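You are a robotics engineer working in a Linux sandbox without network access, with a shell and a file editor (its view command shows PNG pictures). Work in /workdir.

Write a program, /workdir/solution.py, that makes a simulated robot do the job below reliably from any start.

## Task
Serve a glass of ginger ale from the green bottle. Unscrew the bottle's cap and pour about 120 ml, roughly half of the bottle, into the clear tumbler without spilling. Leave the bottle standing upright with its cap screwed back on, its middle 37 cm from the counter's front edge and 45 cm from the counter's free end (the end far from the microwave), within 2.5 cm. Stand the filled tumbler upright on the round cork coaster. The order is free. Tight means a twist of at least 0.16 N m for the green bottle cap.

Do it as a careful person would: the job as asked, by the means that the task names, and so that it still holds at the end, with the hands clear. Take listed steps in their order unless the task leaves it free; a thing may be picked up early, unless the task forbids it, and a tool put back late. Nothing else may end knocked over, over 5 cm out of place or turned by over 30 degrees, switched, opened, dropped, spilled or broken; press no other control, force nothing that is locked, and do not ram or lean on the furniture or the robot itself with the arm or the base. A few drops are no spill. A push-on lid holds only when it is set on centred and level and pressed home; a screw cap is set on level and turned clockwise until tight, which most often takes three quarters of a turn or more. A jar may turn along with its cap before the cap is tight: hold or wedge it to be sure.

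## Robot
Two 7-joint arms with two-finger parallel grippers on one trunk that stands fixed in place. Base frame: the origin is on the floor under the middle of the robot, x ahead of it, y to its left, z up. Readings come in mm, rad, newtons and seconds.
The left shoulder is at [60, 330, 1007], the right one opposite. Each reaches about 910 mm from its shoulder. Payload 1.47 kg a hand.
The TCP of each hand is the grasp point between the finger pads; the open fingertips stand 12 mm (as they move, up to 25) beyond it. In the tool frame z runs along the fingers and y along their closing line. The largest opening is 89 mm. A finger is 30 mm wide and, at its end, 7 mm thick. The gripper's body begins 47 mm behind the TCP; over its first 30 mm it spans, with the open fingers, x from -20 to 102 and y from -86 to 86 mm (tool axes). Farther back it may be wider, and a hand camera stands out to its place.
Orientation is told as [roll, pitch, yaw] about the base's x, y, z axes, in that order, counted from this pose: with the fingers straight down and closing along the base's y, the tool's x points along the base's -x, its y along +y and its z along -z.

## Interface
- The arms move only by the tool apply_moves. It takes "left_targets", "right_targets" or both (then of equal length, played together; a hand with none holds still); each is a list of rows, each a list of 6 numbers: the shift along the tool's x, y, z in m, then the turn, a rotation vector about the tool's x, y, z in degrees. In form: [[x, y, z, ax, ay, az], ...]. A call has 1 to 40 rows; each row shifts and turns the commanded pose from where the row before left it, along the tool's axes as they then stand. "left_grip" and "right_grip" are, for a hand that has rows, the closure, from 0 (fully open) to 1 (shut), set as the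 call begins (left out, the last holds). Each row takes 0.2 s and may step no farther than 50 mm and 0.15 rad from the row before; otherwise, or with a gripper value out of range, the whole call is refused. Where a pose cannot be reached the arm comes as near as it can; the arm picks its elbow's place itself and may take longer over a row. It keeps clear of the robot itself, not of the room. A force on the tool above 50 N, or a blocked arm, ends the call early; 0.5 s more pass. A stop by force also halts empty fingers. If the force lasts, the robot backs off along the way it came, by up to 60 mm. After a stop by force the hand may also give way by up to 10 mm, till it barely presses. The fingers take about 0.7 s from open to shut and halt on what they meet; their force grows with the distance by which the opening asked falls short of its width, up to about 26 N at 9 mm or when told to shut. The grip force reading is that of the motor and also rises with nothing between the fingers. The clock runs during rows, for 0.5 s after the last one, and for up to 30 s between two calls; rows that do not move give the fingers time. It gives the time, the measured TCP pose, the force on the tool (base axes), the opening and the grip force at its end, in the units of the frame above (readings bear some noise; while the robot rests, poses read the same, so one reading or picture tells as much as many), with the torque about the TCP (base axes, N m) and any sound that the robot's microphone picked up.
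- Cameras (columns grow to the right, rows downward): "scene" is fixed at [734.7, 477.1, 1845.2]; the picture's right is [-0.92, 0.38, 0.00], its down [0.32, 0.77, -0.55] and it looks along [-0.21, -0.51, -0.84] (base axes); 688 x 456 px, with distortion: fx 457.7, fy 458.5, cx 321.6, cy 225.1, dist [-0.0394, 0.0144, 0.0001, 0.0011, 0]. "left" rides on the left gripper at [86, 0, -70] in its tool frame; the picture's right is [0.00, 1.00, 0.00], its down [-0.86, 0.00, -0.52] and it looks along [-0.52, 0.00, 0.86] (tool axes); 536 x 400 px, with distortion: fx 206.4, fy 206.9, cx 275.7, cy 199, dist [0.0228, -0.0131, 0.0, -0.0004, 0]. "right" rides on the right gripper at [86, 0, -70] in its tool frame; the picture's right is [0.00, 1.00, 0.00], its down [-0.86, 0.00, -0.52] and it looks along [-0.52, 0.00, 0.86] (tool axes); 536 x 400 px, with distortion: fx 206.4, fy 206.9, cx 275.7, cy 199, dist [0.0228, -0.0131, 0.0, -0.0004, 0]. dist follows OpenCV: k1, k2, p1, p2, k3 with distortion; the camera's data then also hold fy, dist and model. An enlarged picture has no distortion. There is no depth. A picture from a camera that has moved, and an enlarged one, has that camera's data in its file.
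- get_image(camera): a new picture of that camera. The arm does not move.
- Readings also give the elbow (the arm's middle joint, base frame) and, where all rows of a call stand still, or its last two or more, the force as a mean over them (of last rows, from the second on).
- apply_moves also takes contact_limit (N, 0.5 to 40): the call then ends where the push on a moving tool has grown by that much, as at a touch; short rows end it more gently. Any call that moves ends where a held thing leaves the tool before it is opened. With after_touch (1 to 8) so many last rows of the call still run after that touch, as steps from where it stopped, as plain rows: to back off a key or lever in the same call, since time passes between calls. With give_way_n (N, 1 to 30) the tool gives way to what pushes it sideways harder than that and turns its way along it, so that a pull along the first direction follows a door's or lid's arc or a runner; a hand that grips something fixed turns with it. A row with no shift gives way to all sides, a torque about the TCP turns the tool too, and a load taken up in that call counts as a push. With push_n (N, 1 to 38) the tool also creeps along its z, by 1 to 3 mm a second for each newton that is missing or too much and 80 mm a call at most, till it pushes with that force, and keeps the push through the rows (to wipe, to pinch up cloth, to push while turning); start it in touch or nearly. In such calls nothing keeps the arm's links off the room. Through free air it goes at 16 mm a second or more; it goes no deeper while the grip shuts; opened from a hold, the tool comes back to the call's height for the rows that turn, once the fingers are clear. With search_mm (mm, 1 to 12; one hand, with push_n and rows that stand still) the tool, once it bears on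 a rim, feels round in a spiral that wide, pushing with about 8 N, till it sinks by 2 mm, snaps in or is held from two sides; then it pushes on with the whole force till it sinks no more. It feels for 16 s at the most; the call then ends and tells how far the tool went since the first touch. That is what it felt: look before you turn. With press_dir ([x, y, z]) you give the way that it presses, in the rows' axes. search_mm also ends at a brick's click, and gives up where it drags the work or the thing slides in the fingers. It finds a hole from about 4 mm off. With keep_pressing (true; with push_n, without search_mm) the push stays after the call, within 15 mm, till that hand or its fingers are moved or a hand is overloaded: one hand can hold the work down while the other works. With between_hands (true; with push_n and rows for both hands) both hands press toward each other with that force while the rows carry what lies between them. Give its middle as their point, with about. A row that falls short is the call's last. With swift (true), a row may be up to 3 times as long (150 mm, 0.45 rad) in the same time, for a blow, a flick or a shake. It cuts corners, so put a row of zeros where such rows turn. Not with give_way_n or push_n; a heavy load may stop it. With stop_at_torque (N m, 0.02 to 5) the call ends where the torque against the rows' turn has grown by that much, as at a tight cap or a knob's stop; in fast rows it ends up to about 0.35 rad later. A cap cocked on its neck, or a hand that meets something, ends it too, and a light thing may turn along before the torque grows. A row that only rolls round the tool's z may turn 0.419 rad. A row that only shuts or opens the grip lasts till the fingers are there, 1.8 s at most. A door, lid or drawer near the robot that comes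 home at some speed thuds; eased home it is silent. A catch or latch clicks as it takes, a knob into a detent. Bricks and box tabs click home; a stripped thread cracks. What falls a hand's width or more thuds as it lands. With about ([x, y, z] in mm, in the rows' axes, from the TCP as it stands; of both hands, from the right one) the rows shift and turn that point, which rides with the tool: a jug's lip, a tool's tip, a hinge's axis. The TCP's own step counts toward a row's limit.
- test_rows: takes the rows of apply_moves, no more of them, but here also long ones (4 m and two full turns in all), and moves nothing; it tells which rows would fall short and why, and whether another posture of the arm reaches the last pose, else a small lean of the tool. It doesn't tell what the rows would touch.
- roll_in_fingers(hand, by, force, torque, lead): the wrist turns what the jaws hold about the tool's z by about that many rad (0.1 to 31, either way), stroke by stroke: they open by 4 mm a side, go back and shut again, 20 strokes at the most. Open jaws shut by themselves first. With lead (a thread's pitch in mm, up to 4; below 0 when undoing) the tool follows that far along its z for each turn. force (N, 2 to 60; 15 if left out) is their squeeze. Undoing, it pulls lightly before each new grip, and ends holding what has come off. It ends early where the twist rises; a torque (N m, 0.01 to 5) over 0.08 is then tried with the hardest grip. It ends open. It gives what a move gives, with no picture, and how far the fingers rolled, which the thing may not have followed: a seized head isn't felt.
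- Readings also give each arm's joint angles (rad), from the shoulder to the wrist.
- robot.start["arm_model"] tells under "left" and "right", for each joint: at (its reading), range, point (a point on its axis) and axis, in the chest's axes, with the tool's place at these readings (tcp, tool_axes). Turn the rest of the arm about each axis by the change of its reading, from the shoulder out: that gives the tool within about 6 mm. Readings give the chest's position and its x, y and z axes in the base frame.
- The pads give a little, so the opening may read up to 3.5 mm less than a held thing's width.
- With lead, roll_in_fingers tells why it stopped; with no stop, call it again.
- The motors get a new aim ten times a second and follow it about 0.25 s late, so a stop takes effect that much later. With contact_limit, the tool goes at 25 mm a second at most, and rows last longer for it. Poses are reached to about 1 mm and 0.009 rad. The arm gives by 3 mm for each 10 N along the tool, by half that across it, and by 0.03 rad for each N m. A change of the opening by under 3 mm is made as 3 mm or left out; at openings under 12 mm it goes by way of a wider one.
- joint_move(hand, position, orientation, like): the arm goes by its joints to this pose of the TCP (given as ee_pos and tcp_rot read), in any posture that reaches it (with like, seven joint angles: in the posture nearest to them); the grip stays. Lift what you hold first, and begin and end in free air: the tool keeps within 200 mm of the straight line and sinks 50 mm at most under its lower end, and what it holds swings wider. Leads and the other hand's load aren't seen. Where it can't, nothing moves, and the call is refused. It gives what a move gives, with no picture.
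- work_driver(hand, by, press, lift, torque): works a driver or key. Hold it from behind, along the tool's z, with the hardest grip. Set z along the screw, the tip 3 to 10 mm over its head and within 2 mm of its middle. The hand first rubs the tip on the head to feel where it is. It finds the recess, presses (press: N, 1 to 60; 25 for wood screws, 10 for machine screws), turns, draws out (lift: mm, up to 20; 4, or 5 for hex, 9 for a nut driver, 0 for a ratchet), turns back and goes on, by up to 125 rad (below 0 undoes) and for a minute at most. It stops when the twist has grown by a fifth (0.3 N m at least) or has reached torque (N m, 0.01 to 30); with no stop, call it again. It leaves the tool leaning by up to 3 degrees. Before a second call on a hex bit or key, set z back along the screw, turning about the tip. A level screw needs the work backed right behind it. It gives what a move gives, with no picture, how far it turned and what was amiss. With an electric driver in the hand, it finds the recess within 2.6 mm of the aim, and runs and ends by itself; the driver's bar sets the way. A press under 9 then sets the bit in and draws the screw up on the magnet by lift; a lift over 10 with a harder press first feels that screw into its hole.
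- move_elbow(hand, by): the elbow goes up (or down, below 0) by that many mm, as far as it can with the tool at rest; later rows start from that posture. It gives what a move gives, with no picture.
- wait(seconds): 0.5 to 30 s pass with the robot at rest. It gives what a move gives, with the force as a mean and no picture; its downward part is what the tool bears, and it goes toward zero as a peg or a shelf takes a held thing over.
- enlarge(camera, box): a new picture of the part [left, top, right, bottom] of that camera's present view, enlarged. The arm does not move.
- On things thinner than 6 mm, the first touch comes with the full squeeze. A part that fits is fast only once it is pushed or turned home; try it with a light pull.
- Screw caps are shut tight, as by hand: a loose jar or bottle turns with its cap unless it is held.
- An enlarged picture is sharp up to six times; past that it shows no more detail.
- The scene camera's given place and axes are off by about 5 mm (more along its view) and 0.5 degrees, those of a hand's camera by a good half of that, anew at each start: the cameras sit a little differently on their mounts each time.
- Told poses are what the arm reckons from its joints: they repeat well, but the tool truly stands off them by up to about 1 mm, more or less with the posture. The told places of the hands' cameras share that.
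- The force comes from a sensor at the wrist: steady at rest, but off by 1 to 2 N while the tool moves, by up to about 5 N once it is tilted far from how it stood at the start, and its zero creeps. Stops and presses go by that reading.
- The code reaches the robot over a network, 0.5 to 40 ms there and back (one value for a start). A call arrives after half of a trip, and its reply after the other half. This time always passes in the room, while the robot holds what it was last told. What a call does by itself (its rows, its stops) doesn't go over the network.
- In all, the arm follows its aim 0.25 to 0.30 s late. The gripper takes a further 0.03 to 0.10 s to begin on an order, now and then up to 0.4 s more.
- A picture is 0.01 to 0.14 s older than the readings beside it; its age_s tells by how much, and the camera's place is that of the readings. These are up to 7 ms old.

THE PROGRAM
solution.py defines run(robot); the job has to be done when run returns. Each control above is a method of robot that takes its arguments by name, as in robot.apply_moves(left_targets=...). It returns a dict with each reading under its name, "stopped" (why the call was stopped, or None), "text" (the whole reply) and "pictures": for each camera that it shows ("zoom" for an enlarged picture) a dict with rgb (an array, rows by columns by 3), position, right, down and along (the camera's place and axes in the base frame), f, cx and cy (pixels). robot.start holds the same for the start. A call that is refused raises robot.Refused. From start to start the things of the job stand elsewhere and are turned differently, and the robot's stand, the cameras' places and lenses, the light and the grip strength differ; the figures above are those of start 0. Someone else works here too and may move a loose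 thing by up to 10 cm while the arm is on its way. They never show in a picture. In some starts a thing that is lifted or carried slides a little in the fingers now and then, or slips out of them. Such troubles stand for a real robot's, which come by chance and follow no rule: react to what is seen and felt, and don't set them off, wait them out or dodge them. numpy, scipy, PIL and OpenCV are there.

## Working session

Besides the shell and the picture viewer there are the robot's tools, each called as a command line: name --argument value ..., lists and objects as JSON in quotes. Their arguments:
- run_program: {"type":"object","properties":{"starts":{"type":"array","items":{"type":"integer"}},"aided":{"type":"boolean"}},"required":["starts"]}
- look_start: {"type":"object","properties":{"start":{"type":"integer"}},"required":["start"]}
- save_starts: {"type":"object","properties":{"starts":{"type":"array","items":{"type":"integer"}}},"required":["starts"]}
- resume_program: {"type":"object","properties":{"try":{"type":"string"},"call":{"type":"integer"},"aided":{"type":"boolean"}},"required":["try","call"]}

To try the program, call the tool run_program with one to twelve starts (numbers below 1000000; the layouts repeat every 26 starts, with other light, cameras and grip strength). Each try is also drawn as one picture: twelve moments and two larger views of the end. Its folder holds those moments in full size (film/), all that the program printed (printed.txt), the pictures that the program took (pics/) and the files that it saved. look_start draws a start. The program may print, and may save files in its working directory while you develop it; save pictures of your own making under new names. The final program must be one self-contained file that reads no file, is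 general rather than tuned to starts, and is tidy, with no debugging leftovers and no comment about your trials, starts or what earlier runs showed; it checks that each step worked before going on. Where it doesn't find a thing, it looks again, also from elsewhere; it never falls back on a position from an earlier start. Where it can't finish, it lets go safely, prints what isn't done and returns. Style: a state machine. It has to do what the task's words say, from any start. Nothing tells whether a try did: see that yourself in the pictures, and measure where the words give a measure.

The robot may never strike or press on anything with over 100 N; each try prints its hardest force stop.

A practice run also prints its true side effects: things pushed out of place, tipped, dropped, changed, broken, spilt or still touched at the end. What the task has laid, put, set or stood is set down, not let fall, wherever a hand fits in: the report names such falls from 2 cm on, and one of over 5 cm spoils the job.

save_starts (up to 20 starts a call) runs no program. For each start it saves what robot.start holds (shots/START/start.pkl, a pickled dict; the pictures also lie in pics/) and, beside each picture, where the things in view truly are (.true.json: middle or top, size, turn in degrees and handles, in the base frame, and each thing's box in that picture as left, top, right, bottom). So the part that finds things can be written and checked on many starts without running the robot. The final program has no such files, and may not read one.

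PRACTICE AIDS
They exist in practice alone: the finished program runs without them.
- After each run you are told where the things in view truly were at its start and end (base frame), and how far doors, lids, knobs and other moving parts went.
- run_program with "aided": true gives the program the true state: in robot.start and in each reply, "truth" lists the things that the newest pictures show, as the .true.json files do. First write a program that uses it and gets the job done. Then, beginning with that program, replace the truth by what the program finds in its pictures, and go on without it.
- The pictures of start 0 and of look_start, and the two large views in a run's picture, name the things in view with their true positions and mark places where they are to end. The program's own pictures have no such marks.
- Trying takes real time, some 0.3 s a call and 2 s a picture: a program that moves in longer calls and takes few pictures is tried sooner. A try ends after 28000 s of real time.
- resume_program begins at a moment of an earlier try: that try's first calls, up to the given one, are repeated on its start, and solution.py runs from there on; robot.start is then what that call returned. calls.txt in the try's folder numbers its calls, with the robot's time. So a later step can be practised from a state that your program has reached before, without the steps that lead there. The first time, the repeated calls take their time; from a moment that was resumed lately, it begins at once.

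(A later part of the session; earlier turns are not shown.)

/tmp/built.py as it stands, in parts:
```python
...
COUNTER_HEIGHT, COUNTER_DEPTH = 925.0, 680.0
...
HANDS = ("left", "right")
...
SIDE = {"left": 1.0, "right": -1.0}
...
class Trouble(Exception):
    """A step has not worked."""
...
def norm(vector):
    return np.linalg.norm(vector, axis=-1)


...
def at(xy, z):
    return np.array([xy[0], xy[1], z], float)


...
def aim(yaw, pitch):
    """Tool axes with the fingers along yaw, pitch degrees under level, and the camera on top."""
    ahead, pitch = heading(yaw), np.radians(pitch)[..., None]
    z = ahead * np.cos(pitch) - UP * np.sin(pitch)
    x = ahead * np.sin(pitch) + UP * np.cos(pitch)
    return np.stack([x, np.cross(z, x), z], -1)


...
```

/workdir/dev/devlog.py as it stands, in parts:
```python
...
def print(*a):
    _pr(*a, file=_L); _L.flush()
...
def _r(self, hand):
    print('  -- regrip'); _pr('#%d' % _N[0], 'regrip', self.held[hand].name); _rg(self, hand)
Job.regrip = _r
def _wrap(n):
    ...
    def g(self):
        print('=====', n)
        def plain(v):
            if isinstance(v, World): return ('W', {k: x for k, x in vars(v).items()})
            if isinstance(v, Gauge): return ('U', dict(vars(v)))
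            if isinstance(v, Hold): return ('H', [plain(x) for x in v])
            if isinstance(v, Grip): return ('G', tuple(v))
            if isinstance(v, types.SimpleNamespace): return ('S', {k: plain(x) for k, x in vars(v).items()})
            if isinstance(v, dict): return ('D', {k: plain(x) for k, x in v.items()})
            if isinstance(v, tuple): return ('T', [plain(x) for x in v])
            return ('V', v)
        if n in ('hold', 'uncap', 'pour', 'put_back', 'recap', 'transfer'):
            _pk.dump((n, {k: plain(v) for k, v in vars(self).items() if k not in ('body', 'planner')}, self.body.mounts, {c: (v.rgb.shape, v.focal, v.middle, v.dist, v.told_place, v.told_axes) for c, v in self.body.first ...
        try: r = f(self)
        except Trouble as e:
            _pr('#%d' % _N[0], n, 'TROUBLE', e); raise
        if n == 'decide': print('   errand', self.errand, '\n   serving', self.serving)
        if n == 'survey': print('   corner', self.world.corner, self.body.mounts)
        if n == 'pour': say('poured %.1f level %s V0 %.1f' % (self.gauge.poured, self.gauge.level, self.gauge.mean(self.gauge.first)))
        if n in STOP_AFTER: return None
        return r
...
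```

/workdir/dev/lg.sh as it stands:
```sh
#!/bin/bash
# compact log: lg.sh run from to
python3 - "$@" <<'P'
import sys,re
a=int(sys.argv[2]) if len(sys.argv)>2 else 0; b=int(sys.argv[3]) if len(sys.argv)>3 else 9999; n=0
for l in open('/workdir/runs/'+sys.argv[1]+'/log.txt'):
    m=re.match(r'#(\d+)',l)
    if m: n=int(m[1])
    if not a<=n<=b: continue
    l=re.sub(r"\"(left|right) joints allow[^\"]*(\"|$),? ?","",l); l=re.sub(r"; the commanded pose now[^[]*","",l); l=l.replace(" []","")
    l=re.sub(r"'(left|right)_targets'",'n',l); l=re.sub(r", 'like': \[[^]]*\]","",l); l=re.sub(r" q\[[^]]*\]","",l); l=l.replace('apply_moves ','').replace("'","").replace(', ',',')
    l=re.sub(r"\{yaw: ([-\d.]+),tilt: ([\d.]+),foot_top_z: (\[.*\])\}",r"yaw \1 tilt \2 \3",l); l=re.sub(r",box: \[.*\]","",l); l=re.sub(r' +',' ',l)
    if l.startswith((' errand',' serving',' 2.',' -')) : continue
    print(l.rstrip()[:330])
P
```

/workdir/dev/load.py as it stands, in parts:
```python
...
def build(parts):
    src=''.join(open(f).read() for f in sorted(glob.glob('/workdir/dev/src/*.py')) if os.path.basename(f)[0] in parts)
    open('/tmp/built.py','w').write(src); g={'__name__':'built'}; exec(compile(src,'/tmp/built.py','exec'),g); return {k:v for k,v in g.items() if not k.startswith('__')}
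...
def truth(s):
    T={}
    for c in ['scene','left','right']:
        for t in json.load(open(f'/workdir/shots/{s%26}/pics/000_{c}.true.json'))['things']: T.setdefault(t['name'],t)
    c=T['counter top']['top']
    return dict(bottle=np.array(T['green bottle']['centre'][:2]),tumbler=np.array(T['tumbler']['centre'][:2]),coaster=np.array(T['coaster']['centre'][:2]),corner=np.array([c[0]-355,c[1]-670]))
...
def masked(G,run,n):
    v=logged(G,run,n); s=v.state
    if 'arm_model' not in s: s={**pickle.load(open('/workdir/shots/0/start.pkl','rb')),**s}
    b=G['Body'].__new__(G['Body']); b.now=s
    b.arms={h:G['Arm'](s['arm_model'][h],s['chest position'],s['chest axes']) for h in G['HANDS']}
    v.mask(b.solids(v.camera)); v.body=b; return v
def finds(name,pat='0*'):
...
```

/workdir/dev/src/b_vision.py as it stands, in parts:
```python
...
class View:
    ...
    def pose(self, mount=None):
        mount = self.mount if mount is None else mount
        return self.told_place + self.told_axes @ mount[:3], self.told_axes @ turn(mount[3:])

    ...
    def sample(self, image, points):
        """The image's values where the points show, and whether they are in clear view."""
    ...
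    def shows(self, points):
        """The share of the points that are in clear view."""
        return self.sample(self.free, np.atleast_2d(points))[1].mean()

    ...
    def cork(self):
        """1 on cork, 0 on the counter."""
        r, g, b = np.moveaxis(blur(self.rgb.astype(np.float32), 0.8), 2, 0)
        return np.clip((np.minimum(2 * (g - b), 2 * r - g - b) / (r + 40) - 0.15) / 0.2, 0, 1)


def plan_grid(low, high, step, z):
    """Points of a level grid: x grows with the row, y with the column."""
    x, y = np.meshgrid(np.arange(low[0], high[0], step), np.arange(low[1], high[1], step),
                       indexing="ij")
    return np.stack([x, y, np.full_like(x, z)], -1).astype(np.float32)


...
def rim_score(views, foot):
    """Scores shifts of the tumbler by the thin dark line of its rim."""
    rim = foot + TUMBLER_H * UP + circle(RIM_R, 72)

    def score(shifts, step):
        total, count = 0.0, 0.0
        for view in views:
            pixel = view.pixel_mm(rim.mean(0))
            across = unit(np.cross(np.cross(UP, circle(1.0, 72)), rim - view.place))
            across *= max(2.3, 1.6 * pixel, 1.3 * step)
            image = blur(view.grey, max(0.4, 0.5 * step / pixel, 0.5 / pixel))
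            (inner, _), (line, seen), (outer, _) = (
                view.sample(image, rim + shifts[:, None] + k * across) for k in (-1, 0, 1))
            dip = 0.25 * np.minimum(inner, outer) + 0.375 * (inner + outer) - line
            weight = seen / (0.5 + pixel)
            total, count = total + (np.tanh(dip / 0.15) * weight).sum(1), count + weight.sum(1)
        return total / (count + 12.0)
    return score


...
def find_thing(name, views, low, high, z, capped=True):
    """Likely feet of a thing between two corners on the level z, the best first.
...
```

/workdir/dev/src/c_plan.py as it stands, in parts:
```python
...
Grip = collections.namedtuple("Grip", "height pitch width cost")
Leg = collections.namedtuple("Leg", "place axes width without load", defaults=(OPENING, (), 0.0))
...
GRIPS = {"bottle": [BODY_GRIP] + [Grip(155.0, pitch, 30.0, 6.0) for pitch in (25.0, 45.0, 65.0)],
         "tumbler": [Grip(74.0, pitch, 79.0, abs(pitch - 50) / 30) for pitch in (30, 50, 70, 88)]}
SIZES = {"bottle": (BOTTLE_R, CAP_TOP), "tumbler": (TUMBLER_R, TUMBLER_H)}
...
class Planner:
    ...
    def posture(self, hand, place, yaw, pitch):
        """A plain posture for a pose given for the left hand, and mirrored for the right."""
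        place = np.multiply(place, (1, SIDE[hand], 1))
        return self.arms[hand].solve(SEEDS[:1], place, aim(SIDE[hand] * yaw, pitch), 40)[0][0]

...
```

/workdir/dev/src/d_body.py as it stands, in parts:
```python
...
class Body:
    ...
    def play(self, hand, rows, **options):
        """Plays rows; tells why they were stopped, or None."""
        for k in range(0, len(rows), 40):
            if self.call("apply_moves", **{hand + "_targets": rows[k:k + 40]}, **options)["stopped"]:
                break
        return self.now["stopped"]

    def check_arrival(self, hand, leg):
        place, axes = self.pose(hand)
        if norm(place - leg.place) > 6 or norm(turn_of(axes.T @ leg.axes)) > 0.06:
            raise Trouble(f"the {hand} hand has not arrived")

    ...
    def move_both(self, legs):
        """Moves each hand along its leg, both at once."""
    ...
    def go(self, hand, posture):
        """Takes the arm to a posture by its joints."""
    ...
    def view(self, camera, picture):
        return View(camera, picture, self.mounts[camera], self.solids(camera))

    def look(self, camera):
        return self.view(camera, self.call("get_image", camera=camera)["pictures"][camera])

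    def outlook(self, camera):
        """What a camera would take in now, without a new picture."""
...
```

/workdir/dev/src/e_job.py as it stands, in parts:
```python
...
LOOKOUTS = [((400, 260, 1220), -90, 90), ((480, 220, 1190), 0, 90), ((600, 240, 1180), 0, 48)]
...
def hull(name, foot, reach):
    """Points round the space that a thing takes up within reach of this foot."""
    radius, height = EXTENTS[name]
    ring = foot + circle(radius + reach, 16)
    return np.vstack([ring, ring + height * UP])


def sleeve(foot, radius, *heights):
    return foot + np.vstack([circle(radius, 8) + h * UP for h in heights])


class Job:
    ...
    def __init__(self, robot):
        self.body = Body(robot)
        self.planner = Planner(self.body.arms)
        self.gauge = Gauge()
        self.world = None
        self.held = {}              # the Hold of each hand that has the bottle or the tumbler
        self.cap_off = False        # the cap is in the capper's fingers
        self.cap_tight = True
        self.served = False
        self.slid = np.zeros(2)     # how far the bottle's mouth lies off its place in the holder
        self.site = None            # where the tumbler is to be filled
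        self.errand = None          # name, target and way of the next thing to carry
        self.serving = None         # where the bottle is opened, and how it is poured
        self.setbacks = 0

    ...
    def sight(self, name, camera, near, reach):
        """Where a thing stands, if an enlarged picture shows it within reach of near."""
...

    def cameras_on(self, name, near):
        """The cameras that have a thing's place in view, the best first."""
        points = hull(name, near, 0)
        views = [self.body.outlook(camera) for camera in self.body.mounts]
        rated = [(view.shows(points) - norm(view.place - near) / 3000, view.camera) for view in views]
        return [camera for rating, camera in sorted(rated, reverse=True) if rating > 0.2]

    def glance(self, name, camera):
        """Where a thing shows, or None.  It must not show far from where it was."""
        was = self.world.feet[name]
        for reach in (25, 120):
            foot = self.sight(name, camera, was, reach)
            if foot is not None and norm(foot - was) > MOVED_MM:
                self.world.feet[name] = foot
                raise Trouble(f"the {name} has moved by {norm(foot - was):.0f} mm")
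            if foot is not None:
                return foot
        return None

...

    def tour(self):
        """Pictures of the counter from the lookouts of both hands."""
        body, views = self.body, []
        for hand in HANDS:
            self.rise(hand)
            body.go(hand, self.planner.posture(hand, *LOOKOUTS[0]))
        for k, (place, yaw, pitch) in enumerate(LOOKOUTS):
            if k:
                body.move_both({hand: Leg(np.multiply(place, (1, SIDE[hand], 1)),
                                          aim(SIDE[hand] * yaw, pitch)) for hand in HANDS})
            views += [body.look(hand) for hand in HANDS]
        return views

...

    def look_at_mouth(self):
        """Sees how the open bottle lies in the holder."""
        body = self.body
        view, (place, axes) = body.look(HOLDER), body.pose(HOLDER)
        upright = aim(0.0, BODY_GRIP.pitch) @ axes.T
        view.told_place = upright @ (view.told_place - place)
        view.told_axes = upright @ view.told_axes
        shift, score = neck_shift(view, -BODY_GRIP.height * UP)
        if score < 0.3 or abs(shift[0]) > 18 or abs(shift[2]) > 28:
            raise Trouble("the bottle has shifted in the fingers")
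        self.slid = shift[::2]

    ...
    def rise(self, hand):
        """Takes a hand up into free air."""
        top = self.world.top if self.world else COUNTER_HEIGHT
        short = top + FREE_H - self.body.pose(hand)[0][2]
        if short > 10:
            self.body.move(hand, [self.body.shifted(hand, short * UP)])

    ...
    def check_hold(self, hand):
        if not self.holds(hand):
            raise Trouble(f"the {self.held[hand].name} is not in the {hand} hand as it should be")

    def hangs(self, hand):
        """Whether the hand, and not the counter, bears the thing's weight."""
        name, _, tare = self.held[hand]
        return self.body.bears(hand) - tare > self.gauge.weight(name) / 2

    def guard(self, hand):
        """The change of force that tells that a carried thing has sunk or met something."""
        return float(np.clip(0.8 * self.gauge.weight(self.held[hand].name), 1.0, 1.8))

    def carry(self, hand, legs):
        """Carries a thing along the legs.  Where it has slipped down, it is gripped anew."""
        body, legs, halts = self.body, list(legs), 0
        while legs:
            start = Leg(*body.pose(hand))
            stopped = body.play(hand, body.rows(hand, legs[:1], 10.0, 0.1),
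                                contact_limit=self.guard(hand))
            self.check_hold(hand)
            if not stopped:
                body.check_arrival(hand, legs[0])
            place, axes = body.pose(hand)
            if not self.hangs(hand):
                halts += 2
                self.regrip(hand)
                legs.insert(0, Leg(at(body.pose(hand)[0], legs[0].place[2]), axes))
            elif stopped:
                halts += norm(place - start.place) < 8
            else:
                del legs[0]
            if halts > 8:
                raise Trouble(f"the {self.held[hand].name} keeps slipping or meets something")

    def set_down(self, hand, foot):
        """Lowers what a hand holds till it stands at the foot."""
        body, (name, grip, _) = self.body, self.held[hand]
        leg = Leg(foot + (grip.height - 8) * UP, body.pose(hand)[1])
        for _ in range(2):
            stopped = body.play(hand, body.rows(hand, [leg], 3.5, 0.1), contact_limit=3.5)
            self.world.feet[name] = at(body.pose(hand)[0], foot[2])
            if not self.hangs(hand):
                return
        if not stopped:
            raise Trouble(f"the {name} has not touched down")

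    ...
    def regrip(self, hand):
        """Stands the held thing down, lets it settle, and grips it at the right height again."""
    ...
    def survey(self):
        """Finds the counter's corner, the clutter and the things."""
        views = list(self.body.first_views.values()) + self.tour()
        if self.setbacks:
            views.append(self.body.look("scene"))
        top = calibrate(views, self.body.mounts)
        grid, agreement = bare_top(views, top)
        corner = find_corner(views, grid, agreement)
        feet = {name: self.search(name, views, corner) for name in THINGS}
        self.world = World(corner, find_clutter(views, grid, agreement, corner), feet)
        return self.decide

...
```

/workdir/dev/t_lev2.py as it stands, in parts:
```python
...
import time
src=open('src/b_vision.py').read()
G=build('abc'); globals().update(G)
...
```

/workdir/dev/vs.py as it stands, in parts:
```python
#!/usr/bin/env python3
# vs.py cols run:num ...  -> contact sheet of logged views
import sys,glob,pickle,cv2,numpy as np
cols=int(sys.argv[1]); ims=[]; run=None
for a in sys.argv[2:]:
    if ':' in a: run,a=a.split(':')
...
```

```bash
cd /workdir/dev; sed -i "s/_pr('#%d' % _N\[0\], 'regrip', self.held\[hand\].name); //; s/_pr('#%d' % _N\[0\], n, 'TROUBLE', e); raise/print('  !! #%d' % _N[0], n, 'TROUBLE', e); raise/" devlog.py; ./lg.sh 013_start7 16 30 | cut -c1-170; for s in 4 9 10; do ./lg.sh 013_start$s 8 11 | grep -E "find|corner" | cut -c1-200; done; grep -A6 "corner" /workdir/runs/013_start4/log.txt | head -3 | cut -c1-300
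```

```text
#16 t=42.8 (2s) {n: 3} | r p[428.9,-266.4,1038.5] w88.9 F[0.2,-0.2,-0.2] T[0.12,0.05,0.02]
#17 t=42.8 (2s) enlarge {camera: right}
 find tumbler 1 [([441.4,-199.4,924.4],2.6),([458.5,-199.4,924.4],0.27),([468.7,-185.9,924.4],0.26)]
#18 t=46.8 (6s) {n: 8,contact_limit: 4.0} | r p[440.9,-199.5,998.1] w88.9 F[0.0,-0.1,-0.2] T[0.12,0.03,0.01]
#19 t=46.8 (3s) enlarge {camera: right}
 find tumbler 1 [([441.4,-196.6,924.4],2.52),([449.4,-176.7,924.4],0.17),([430.1,-182.4,924.4],0.15)]
#20 t=48.1 (2s) wait {seconds: 0.5} | l p[350.2,520.1,1215.2] w88.9 F[-0.11,0.13,0.11] T[-0.01,-0.03,-0.01] | r p[441.8,-199.8,998.0] w88.9 F[0.05,-0.39,-0.22] T[0.14,0.0
#21 t=49.8 (4s) {n: 1,right_grip: 1.0} | r p[441.6,-199.8,998.2] w77.6 F[0.06,-0.38,-0.11] T[0.14,0.04,0.04]
#22 t=49.8 (3s) enlarge {camera: scene}
 find bottle 1 [([669.3,-56.7,924.4],2.08)]
#23 t=49.8 (2s) enlarge {camera: right}
 find coaster 1 [([452.9,166.4,924.4],1.14)]
#24 t=51.2 (3s) {n: 4,contact_limit: 1.8} | r p[441.9,-200.3,998.1] w77.6 F[-0.2,-0.7,-0.1] T[0.12,0.05,-0.01] STOP stopped in row 2 (right hand): the force on the tool c
#25 t=52.2 (3s) wait {seconds: 0.5} | l p[350.2,520.1,1215.3] w88.9 F[-0.12,0.12,0.06] T[-0.02,-0.02,0.0] | r p[441.9,-200.3,998.1] w77.6 F[-0.05,-0.84,-0.11] T[0.13,0.04
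#26 t=53.3 (3s) {n: 3,contact_limit: 3.5} | r p[442.4,-199.9,998.0] w77.6 F[0.2,-0.8,-0.3] T[0.21,0.06,0.01] STOP stopped in row 2 (right hand): the force on the tool cha
#27 t=54.3 (3s) wait {seconds: 0.5} | l p[350.2,520.1,1215.2] w88.9 F[-0.1,0.1,0.11] T[-0.02,-0.02,0.0] | r p[442.4,-199.9,998.0] w77.6 F[0.05,-0.67,-0.26] T[0.22,0.03,0.
#28 t=55.3 (2s) {n: 1,right_grip: 0.0} | r p[441.5,-199.3,997.9] w88.9 F[0.07,-0.51,-0.19] T[0.14,0.04,0.02]
#29 t=55.3 (2s) enlarge {camera: right}
 find tumbler 1 [([443.4,-196.5,924.4],2.33),([471.5,-208.1,924.4],0.29),([423.0,-178.3,924.4],0.07)]
#30 t=56.3 (2s) {n: 1,contact_limit: 4.0} | r p[444.0,-197.1,998.0] w88.9 F[0.0,-0.2,-0.3] T[0.15,0.02,0.0]
 find bottle 9 [([706.8,-14.8,926.2],1.85),([706.7,-14.9,926.2],1.84),([706.7,-14.8,926.2],1.82),([706.9,-14.1,926.2],1.8)]
 find coaster 9 [([755.6,186.6,926.2],1.96)]
 find tumbler 9 [([462.7,-91.7,926.2],0.87),([417.1,99.1,926.2],0.15),([418.0,203.2,926.2],0.04)]
 find tumbler 1 [([576.5,-447.0,926.2],0.31),([556.0,-390.0,926.2],0.28),([568.2,-432.6,926.2],0.23)]
 find bottle 9 [([779.9,-113.6,924.5],1.84),([780.0,-113.6,924.5],1.83),([779.9,-113.6,924.5],1.78),([780.2,-116.9,924.5],1.42)]
 find coaster 9 [([551.9,142.5,924.5],2.79)]
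 find tumbler 9 [([468.2,-91.7,924.5],1.09),([554.7,162.3,924.5],0.54),([424.0,329.7,924.5],0.17)]
 find tumbler 1 [([566.4,166.3,924.5],2.64),([533.4,159.5,924.5],0.22),([528.2,181.6,924.5],0.19)]
 corner [ 385. -547. 924.55] {left: array([ 0.78, 3.48,-1.4 , 0. ,-0. , 0. ]),right: array([-0.33, 1.35, 2.45, 0. ,-0. ,-0. ]),scene: array([ 4.8 ,-1.36, 7.86, 0.01, 0.01,-0. ])}
 find bottle 9 [([627.4,-288.0,924.8],1.74),([627.3,-288.0,924.8],1.7),([627.6,-287.9,924.8],1.52),([685.6,-308.6,924.8],0.13)]
 find coaster 9 [([558.4,140.8,924.8],2.77)]
 find tumbler 9 [([561.0,162.2,924.8],0.52),([372.3,-146.2,924.8],0.34),([608.9,-42.8,924.8],0.14)]
 find tumbler 1 [([571.3,164.5,924.8],2.08),([548.5,177.9,924.8],0.23),([569.2,180.6,924.8],0.2)]
 corner [ 333. -549. 924.82] {left: array([-1.56, 0.37,-3.28,-0. ,-0. , 0. ]),right: array([ 3.72,-0.44,-3.14,-0. ,-0. , 0. ]),scene: array([-6.77,-2.56, 4.13,-0.01, 0.01,-0.01])}
   corner [ 386.   -598.    926.23] {'left': array([-1.26,  2.9 ,  3.73,  0.  ,  0.  , -0.  ]), 'right': array([-0.42,  2.59, -2.48,  0.  ,  0.  , -0.  ]), 'scene': array([-0.39,  4.97,  1.18, -0.  , -0.01,  0.  ])}
===== decide
decide: there is no place to fill the tumbler at
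```

```bash
cd /workdir/dev; ./lg.sh 013_start4 11 19 | grep -E "find" | cut -c1-70; ./vs.py 4 013_start9:4 6 7 11 013_start10:4 6 7 11 013_start4:3 4 7 19; ls /workdir/runs/013_start9/v0{0,1}*.pkl | xargs -n1 basename | tr '\n' ' '
```

```text
 find tumbler 1 [([576.5,-447.0,926.2],0.31),([556.0,-390.0,926.2],0.2
 find tumbler 1 [([534.7,-290.2,926.2],0.37),([596.9,-217.7,926.2],0.2
 find tumbler 1 [([517.0,147.2,926.2],0.5),([491.9,157.7,926.2],0.24),
 find tumbler 1 [([487.2,333.6,926.2],0.29),([491.7,277.6,926.2],0.27)
 find tumbler 1 [([495.8,518.4,926.2],0.31),([508.3,507.5,926.2],0.26)
 find tumbler 1 [([618.7,-472.3,926.2],0.63),([744.4,-453.7,926.2],0.3
 find tumbler 1 [([674.5,-391.8,926.2],0.34),([598.3,-217.0,926.2],0.2
 find tumbler 1 [([649.0,-35.0,926.2],0.51),([743.8,-57.5,926.2],0.41)
 find tumbler 1 [([722.2,199.3,926.2],1.42),([794.8,174.3,926.2],0.46)
v000_left.pkl v000_right.pkl v000_scene.pkl v003_left.pkl v004_right.pkl v006_left.pkl v007_right.pkl v009_left.pkl v010_right.pkl v011_left.pkl v012_right.pkl v013_right.pkl v014_left.pkl v015_right.pkl v016_right.pkl v017_left.pkl v018_right.pkl v019_right.pkl 
```

View /workdir/my/a.png

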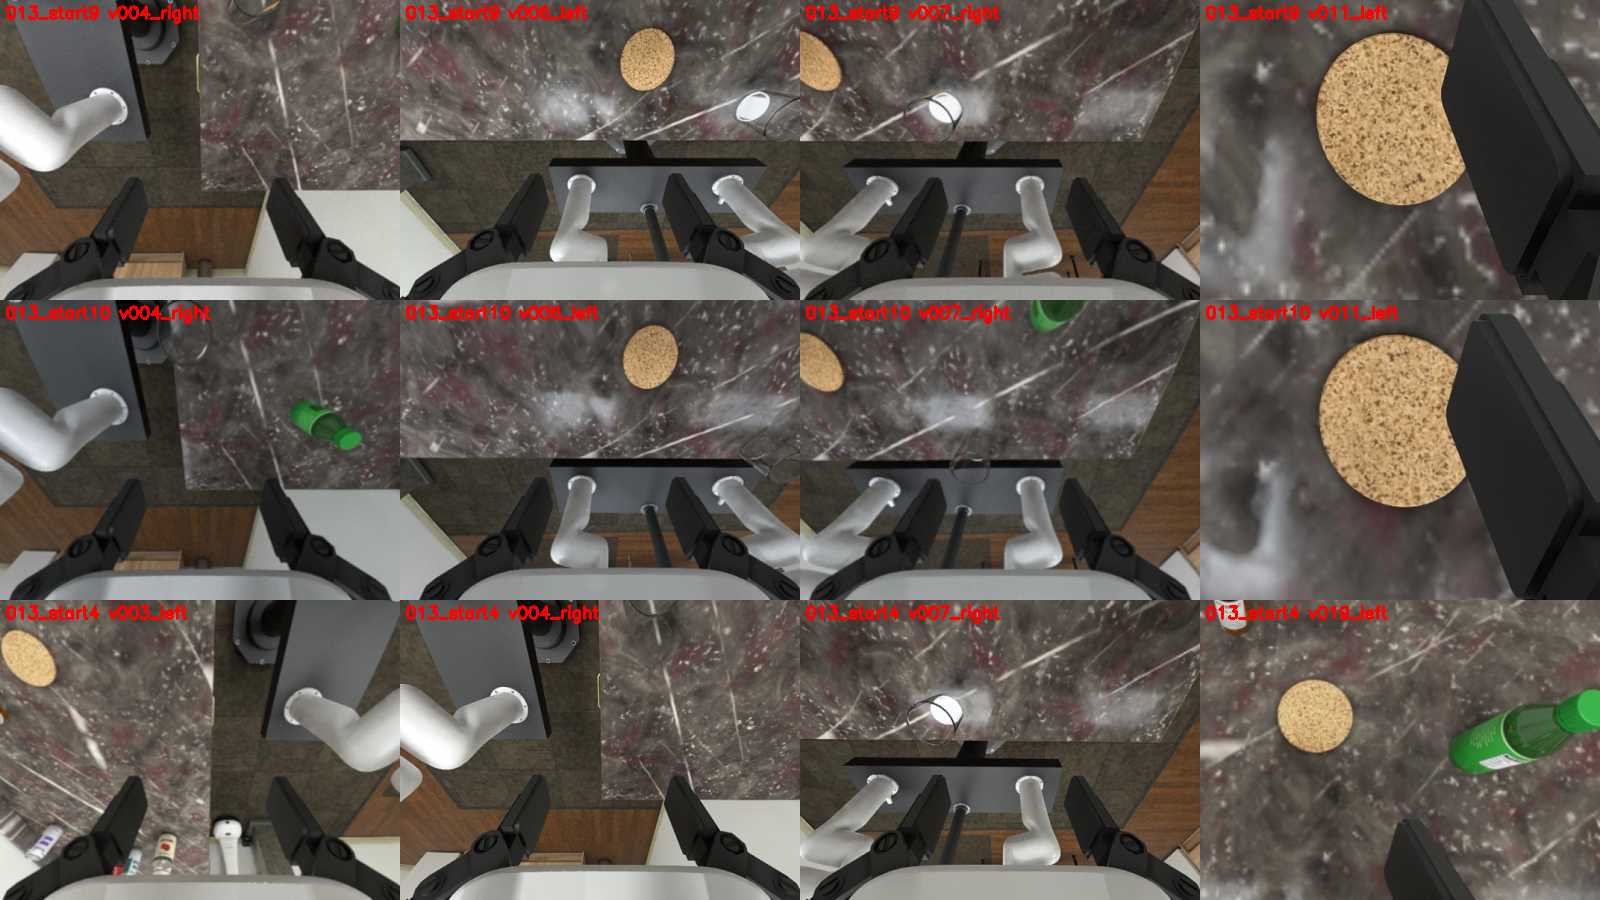

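```bash
cd /workdir/dev; python3 - <<'E'
s=open('src/b_vision.py').read()
s=s.replace('''    """Scores shifts of the tumbler by the thin dark line of its rim."""''','''    """Scores shifts of the tumbler by the thin dark line of its rim; the coaster's edge is none."""''')
s=s.replace('''            weight = seen / (0.5 + pixel)
''','''            cork = [view.sample(view.cork, rim + shifts[:, None] + k * across)[0] for k in (-2, 2)]
            weight = seen * (np.abs(cork[0] - cork[1]) < 0.4) / (0.5 + pixel)
''')
open('src/b_vision.py','w').write(s)
s=open('src/c_plan.py').read()
s=s.replace("Grip(74.0, pitch, 79.0,","Grip(74.0, pitch, 78.5,")
open('src/c_plan.py','w').write(s)
s=open('src/e_job.py').read()
old=s[s.index('    def cameras_on'):s.index('    def glance')]
s=s.replace(old,'''    def cameras_on(self, name, near):
        """The cameras that have a thing's place in view, the best first."""
        rated = [(worth(self.body.outlook(camera), name, near), camera) for camera in self.body.mounts]
        return [camera for rating, camera in sorted(rated, reverse=True) if rating > 0.2]

''')
s=s.replace('''def sleeve(''','''def worth(view, name, foot):
    """How good a view is for looking at a thing."""
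    return view.shows(hull(name, foot, 0)) - norm(view.place - foot) / 3000


def sleeve(''')
old=s[s.index('    def tour(self)'):s.index('    def look_at_mouth')]
s=s.replace(old,'''    def go_to_lookout(self, number):
        """Takes both hands from one lookout to another, by way of those between."""
        while self.lookout != number:
            self.lookout += 1 if number > self.lookout else -1
            place, yaw, pitch = LOOKOUTS[self.lookout]
            self.body.move_both({hand: Leg(np.multiply(place, (1, SIDE[hand], 1)),
                                           aim(SIDE[hand] * yaw, pitch)) for hand in HANDS})

    def tour(self):
        """Pictures of the counter from each lookout with each hand, in that order."""
        views, self.lookout = [], 0
        for hand in HANDS:
            self.rise(hand)
            self.body.go(hand, self.planner.posture(hand, *LOOKOUTS[0]))
        for number in range(len(LOOKOUTS)):
            self.go_to_lookout(number)
            views += [self.body.look(hand) for hand in HANDS]
        return views

    def search(self, name, views, corner):
        """Finds a thing anywhere on the counter, in views that begin with those of a tour.

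        What does not show plainly in them is sought in enlarged pictures, from the best lookouts.
        """
        low, high = corner[:2] + 15, np.array([corner[0] + COUNTER_DEPTH - 20, 620.0])
        found = find_thing(name, views, low, high, corner[2], not self.cap_off)
        if name != "tumbler" and found[0][1] >= 1:
            return found[0][0]
        patches = plan_grid(np.maximum(low, (0, -600)) + 100, high - (150, 0), 200, corner[2])
        guesses = [(foot, 25) for foot, _ in found]
        guesses += [(spot, 110) for spot in patches.reshape(-1, 3).astype(float)]
        for near, reach in guesses:
            ratings = [worth(view, name, near) for view in views[:2 * len(LOOKOUTS)]]
            for k in np.argsort(ratings)[:-3:-1]:
                self.go_to_lookout(k // 2)
                foot = self.sight(name, views[k].camera, near, reach)
                if foot is not None:
                    return foot
        raise Trouble(f"the {name} is not to be found")

''')
s=s.replace("views = list(self.body.first_views.values()) + self.tour()","views = self.tour() + list(self.body.first_views.values())")
s=s.replace("        self.world = None\n","        self.world = None\n        self.lookout = 0            # at which of the lookouts the hands are, during a search\n")
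old=s[s.index('    def carry(self'):s.index('    def set_down')]
s=s.replace(old,'''    def carry(self, hand, legs):
        """Carries a thing along the legs.  Where it has slipped down, it is gripped anew."""
        body, legs, halts, aloft = self.body, list(legs), 0, self.hangs(hand)
        while legs:
            start = body.pose(hand)[0]
            stopped = body.play(hand, body.rows(hand, legs[:1], 10.0, 0.1),
                                contact_limit=self.guard(hand) if aloft else 9.0)
            self.check_hold(hand)
            if not stopped:
                body.check_arrival(hand, legs[0])
            aloft = self.hangs(hand)
            if not aloft:
                halts += 2
                self.regrip(hand)
                place, axes = body.pose(hand)
                legs.insert(0, Leg(at(place, legs[0].place[2]), axes))
            elif stopped:
                halts += norm(body.pose(hand)[0] - start) < 8
            else:
                del legs[0]
            if halts > 6:
                raise Trouble(f"the {self.held[hand].name} keeps slipping or meets something")

''')
open('src/e_job.py','w').write(s)
E
cat > t_tum.py <<'E'
from load import *
G=build('abcd'); globals().update(G)
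import random; random.seed(1)
rows=[]
for pat in ('009*','013_start[14]','013_start9','013_start10','013_start6'):
    L=list(finds('tumbler',pat))
    if len(L)>30: L=[l for l in L if l[2][0][1]<1][:8]+random.sample(L,22)
    for run,n,old in L:
        v=masked(G,run,n); f=np.array(old[0][0])
        r=find_thing('tumbler',[v],f[:2]-25,f[:2]+26,f[2])[0]
        tr=v.truth.get('tumbler'); e=norm((r[0]-tr)[:2]) if tr is not None else -1
        rows.append((run[:3]+run[9:],n,v.camera[0],old[0][1],round(float(r[1]),2),round(float(e),1)))
print('true',[r for r in rows if 0<=r[5]<8 and r[4]<1.5])
print('true n',len([r for r in rows if 0<=r[5]<8]),'max err',max(r[5] for r in rows if r[5]<8))
print('false',[r for r in rows if not 0<=r[5]<8 and max(r[3],r[4])>0.7])
E
python3 t_tum.py; ./lg.sh 013_start6 218 226 | cut -c1-200; ./vs.py 4 013_start6:222 223 013_start1:77 80
```

```text
true [('0095', 70, 'r', 1.58, 1.42, 2.0), ('0136', 211, 'r', 0.41, 1.28, 2.4), ('0136', 222, 'r', 0.41, 1.22, 2.8), ('0136', 236, 'r', 0.48, 1.29, 2.7), ('0136', 256, 'r', 0.48, 1.29, 2.9), ('0136', 304, 'r', 0.5, 1.23, 2.6), ('0136', 429, 'r', 1.26, 1.27, 3.2), ('0136', 236, 'r', 0.48, 1.29, 2.7), ('0136', 493, 'r', 1.23, 1.19, 3.9), ('0136', 514, 'r', 1.19, 1.19, 2.8), ('0136', 396, 'r', 1.12, 1.13, 2.4)]
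true n 57 max err 3.9
false [('0134', 55, 'l', 2.84, 0.38, 419.6), ('0134', 19, 'l', 1.42, 0.45, 393.2), ('0134', 52, 'l', 2.84, 0.38, 419.6), ('0134', 22, 'l', 2.84, 0.38, 419.6), ('0139', 11, 'l', 2.64, 0.56, 275.2), ('0139', 14, 'l', 2.64, 0.71, 275.0), ('0139', 14, 'l', 2.77, 0.52, 250.4), ('0139', 17, 'l', 2.76, 0.49, 250.4), ('0139', 20, 'l', 2.76, 0.49, 250.4), ('0139', 23, 'l', 2.77, 0.51, 250.4), ('0139', 26, 'l', 2.77, 0.48, 250.4), ('0139', 29, 'l', 2.76, 0.49, 250.4), ('0139', 32, 'l', 2.76, 0.51, 250.4), ('0139', 35, 'l', 2.76, 0.51, 250.4), ('0139', 38, 'l', 2.76, 0.49, 250.4), ('0139', 41, 'l', 2.76, 0.51, 250.4), ('0139', 44, 'l', 2.76, 0.51, 250.2), ('0139', 47, 'l', 2.76, 0.53, 250.4), ('0139', 50, 'l', 2.76, 0.51, 250.4), ('0139', 53, 'l', 2.77, 0.5, 250.4), ('01310', 11, 'l', 2.08, 0.61, 366.0), ('01310', 14, 'l', 2.88, 0.33, 380.3), ('01310', 14, 'l', 2.38, 0.32, 366.9), ('01310', 17, 'l', 2.41, 0.35, 383.4), ('01310', 97, 'l', 1.18, 1.22, 636.8), ('01310', 100, 'l', 1.19, 1.23, 636.7), ('01310', 103, 'l', 1.2, 1.23, 636.8), ('01310', 106, 'l', 1.19, 1.24, 636.8), ('01310', 109, 'l', 1.19, 1.23, 636.7), ('01310', 112, 'l', 1.2, 1.25, 636.7), ('01310', 115, 'l', 1.19, 1.24, 636.7), ('01310', 118, 'l', 1.18, 1.23, 636.8), ('01310', 121, 'l', 1.18, 1.24, 636.7), ('01310', 124, 'l', 1.19, 1.24, 636.8), ('01310', 127, 'l', 1.18, 1.23, 636.8), ('01310', 130, 'l', 1.19, 1.24, 637.0), ('01310', 133, 'l', 1.2, 1.26, 636.8)]
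#218 t=250.2 (3s) wait {seconds: 0.5} | l p[350.1,520.1,1215.0] w88.7 F[0.15,-0.27,-0.24] T[0.09,0.0,-0.02] | r p[578.9,-211.1,1000.5] w79.2 F[0.6,0.31,-0.29] T[0.0,-0.04,0.01]
#219 t=251.2 (3s) {n: 3,contact_limit: 3.5} | r p[578.9,-211.1,1000.5] w79.2 F[0.3,0.2,-0.2] T[0.02,-0.06,-0.03] STOP stopped in row 2 (right hand): the force on the tool changed by as much as was ask
#220 t=252.2 (2s) wait {seconds: 0.5} | l p[350.0,520.1,1215.0] w88.7 F[0.27,-0.33,-0.3] T[0.04,0.03,-0.02] | r p[578.9,-211.1,1000.5] w79.2 F[0.15,0.17,-0.21] T[-0.01,-0.02,-0.01]
#221 t=253.1 (3s) {n: 1,right_grip: 0.0} | r p[578.9,-211.1,1000.5] w88.7 F[0.16,0.14,-0.29] T[-0.05,-0.04,-0.06]
#222 t=253.1 (2s) enlarge {camera: right}
 find tumbler 1 [([601.9,-208.8,926.2],0.41),([559.1,-186.3,926.2],0.34),([587.4,-189.3,926.2],0.31)]
#223 t=253.1 (1s) enlarge {camera: right}
 find tumbler 1 [([674.1,-212.6,926.2],0.6),([598.2,-107.6,926.2],0.41),([608.1,-130.3,926.2],0.37)]
transfer: the tumbler does not show where it stood
===== recover
#224 t=254.2 (2s) {n: 1,right_grip: 0.0} | r p[578.9,-211.1,1000.5] w88.7 F[0.18,0.18,-0.34] T[-0.02,-0.03,0.0]
#225 t=255.4 (3s) {n: 3} | r p[527.4,-258.0,1040.7] w88.7 F[0.6,-0.1,-0.7] T[0.03,-0.04,0.04]
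#226 t=256.5 (3s) {n: 3} | r p[527.4,-258.6,1151.0] w88.7 F[0.1,-0.1,-0.6] T[0.02,-0.08,-0.01]
```

View /workdir/my/a.png

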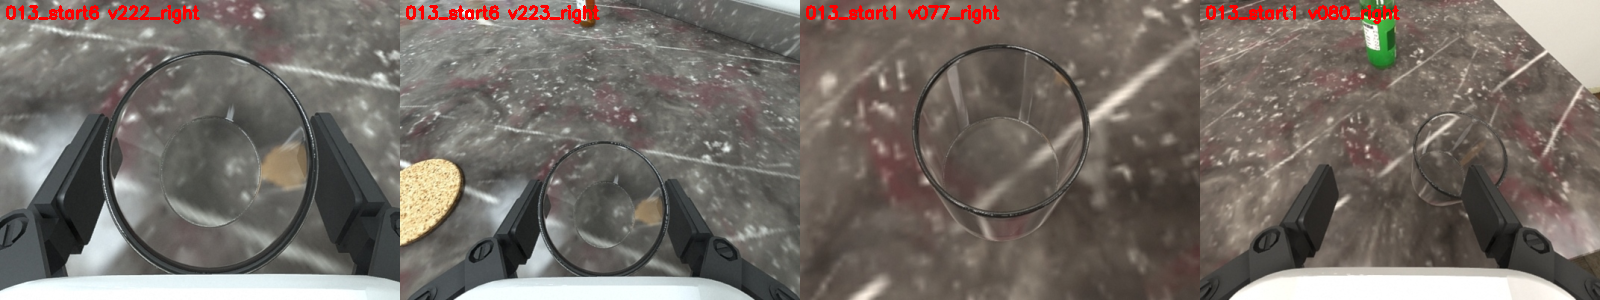

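```bash
cd /workdir/dev; ls; wc -l src/*.py devlog.py; cat mk.sh
```

```text
devlog.py
e1.py
e2.py
e3.py
e4.py
fitik.py
hand.py
lg.sh
lib0.py
load.py
mk.sh
mkres.py
prof.py
sheet.py
src
src_old
t_bot.py
t_cal.py
t_close.py
t_flow.py
t_flow2.py
t_hand.py
t_hand2.py
t_lev.py
t_lev2.py
t_lev3.py
t_plan.py
t_rim.py
t_sil.py
t_tum.py
t_vis.py
vs.py
ws.py
x1.py
x2.py
x3.py
  114 src/a_head.py
  419 src/b_vision.py
  383 src/c_plan.py
  150 src/d_body.py
   76 src/d_gauge.py
  582 src/e_job.py
  112 devlog.py
 1836 total
#!/bin/bash
cat "$@" > /workdir/solution.py; python3 -m py_compile /workdir/solution.py && echo ok
```

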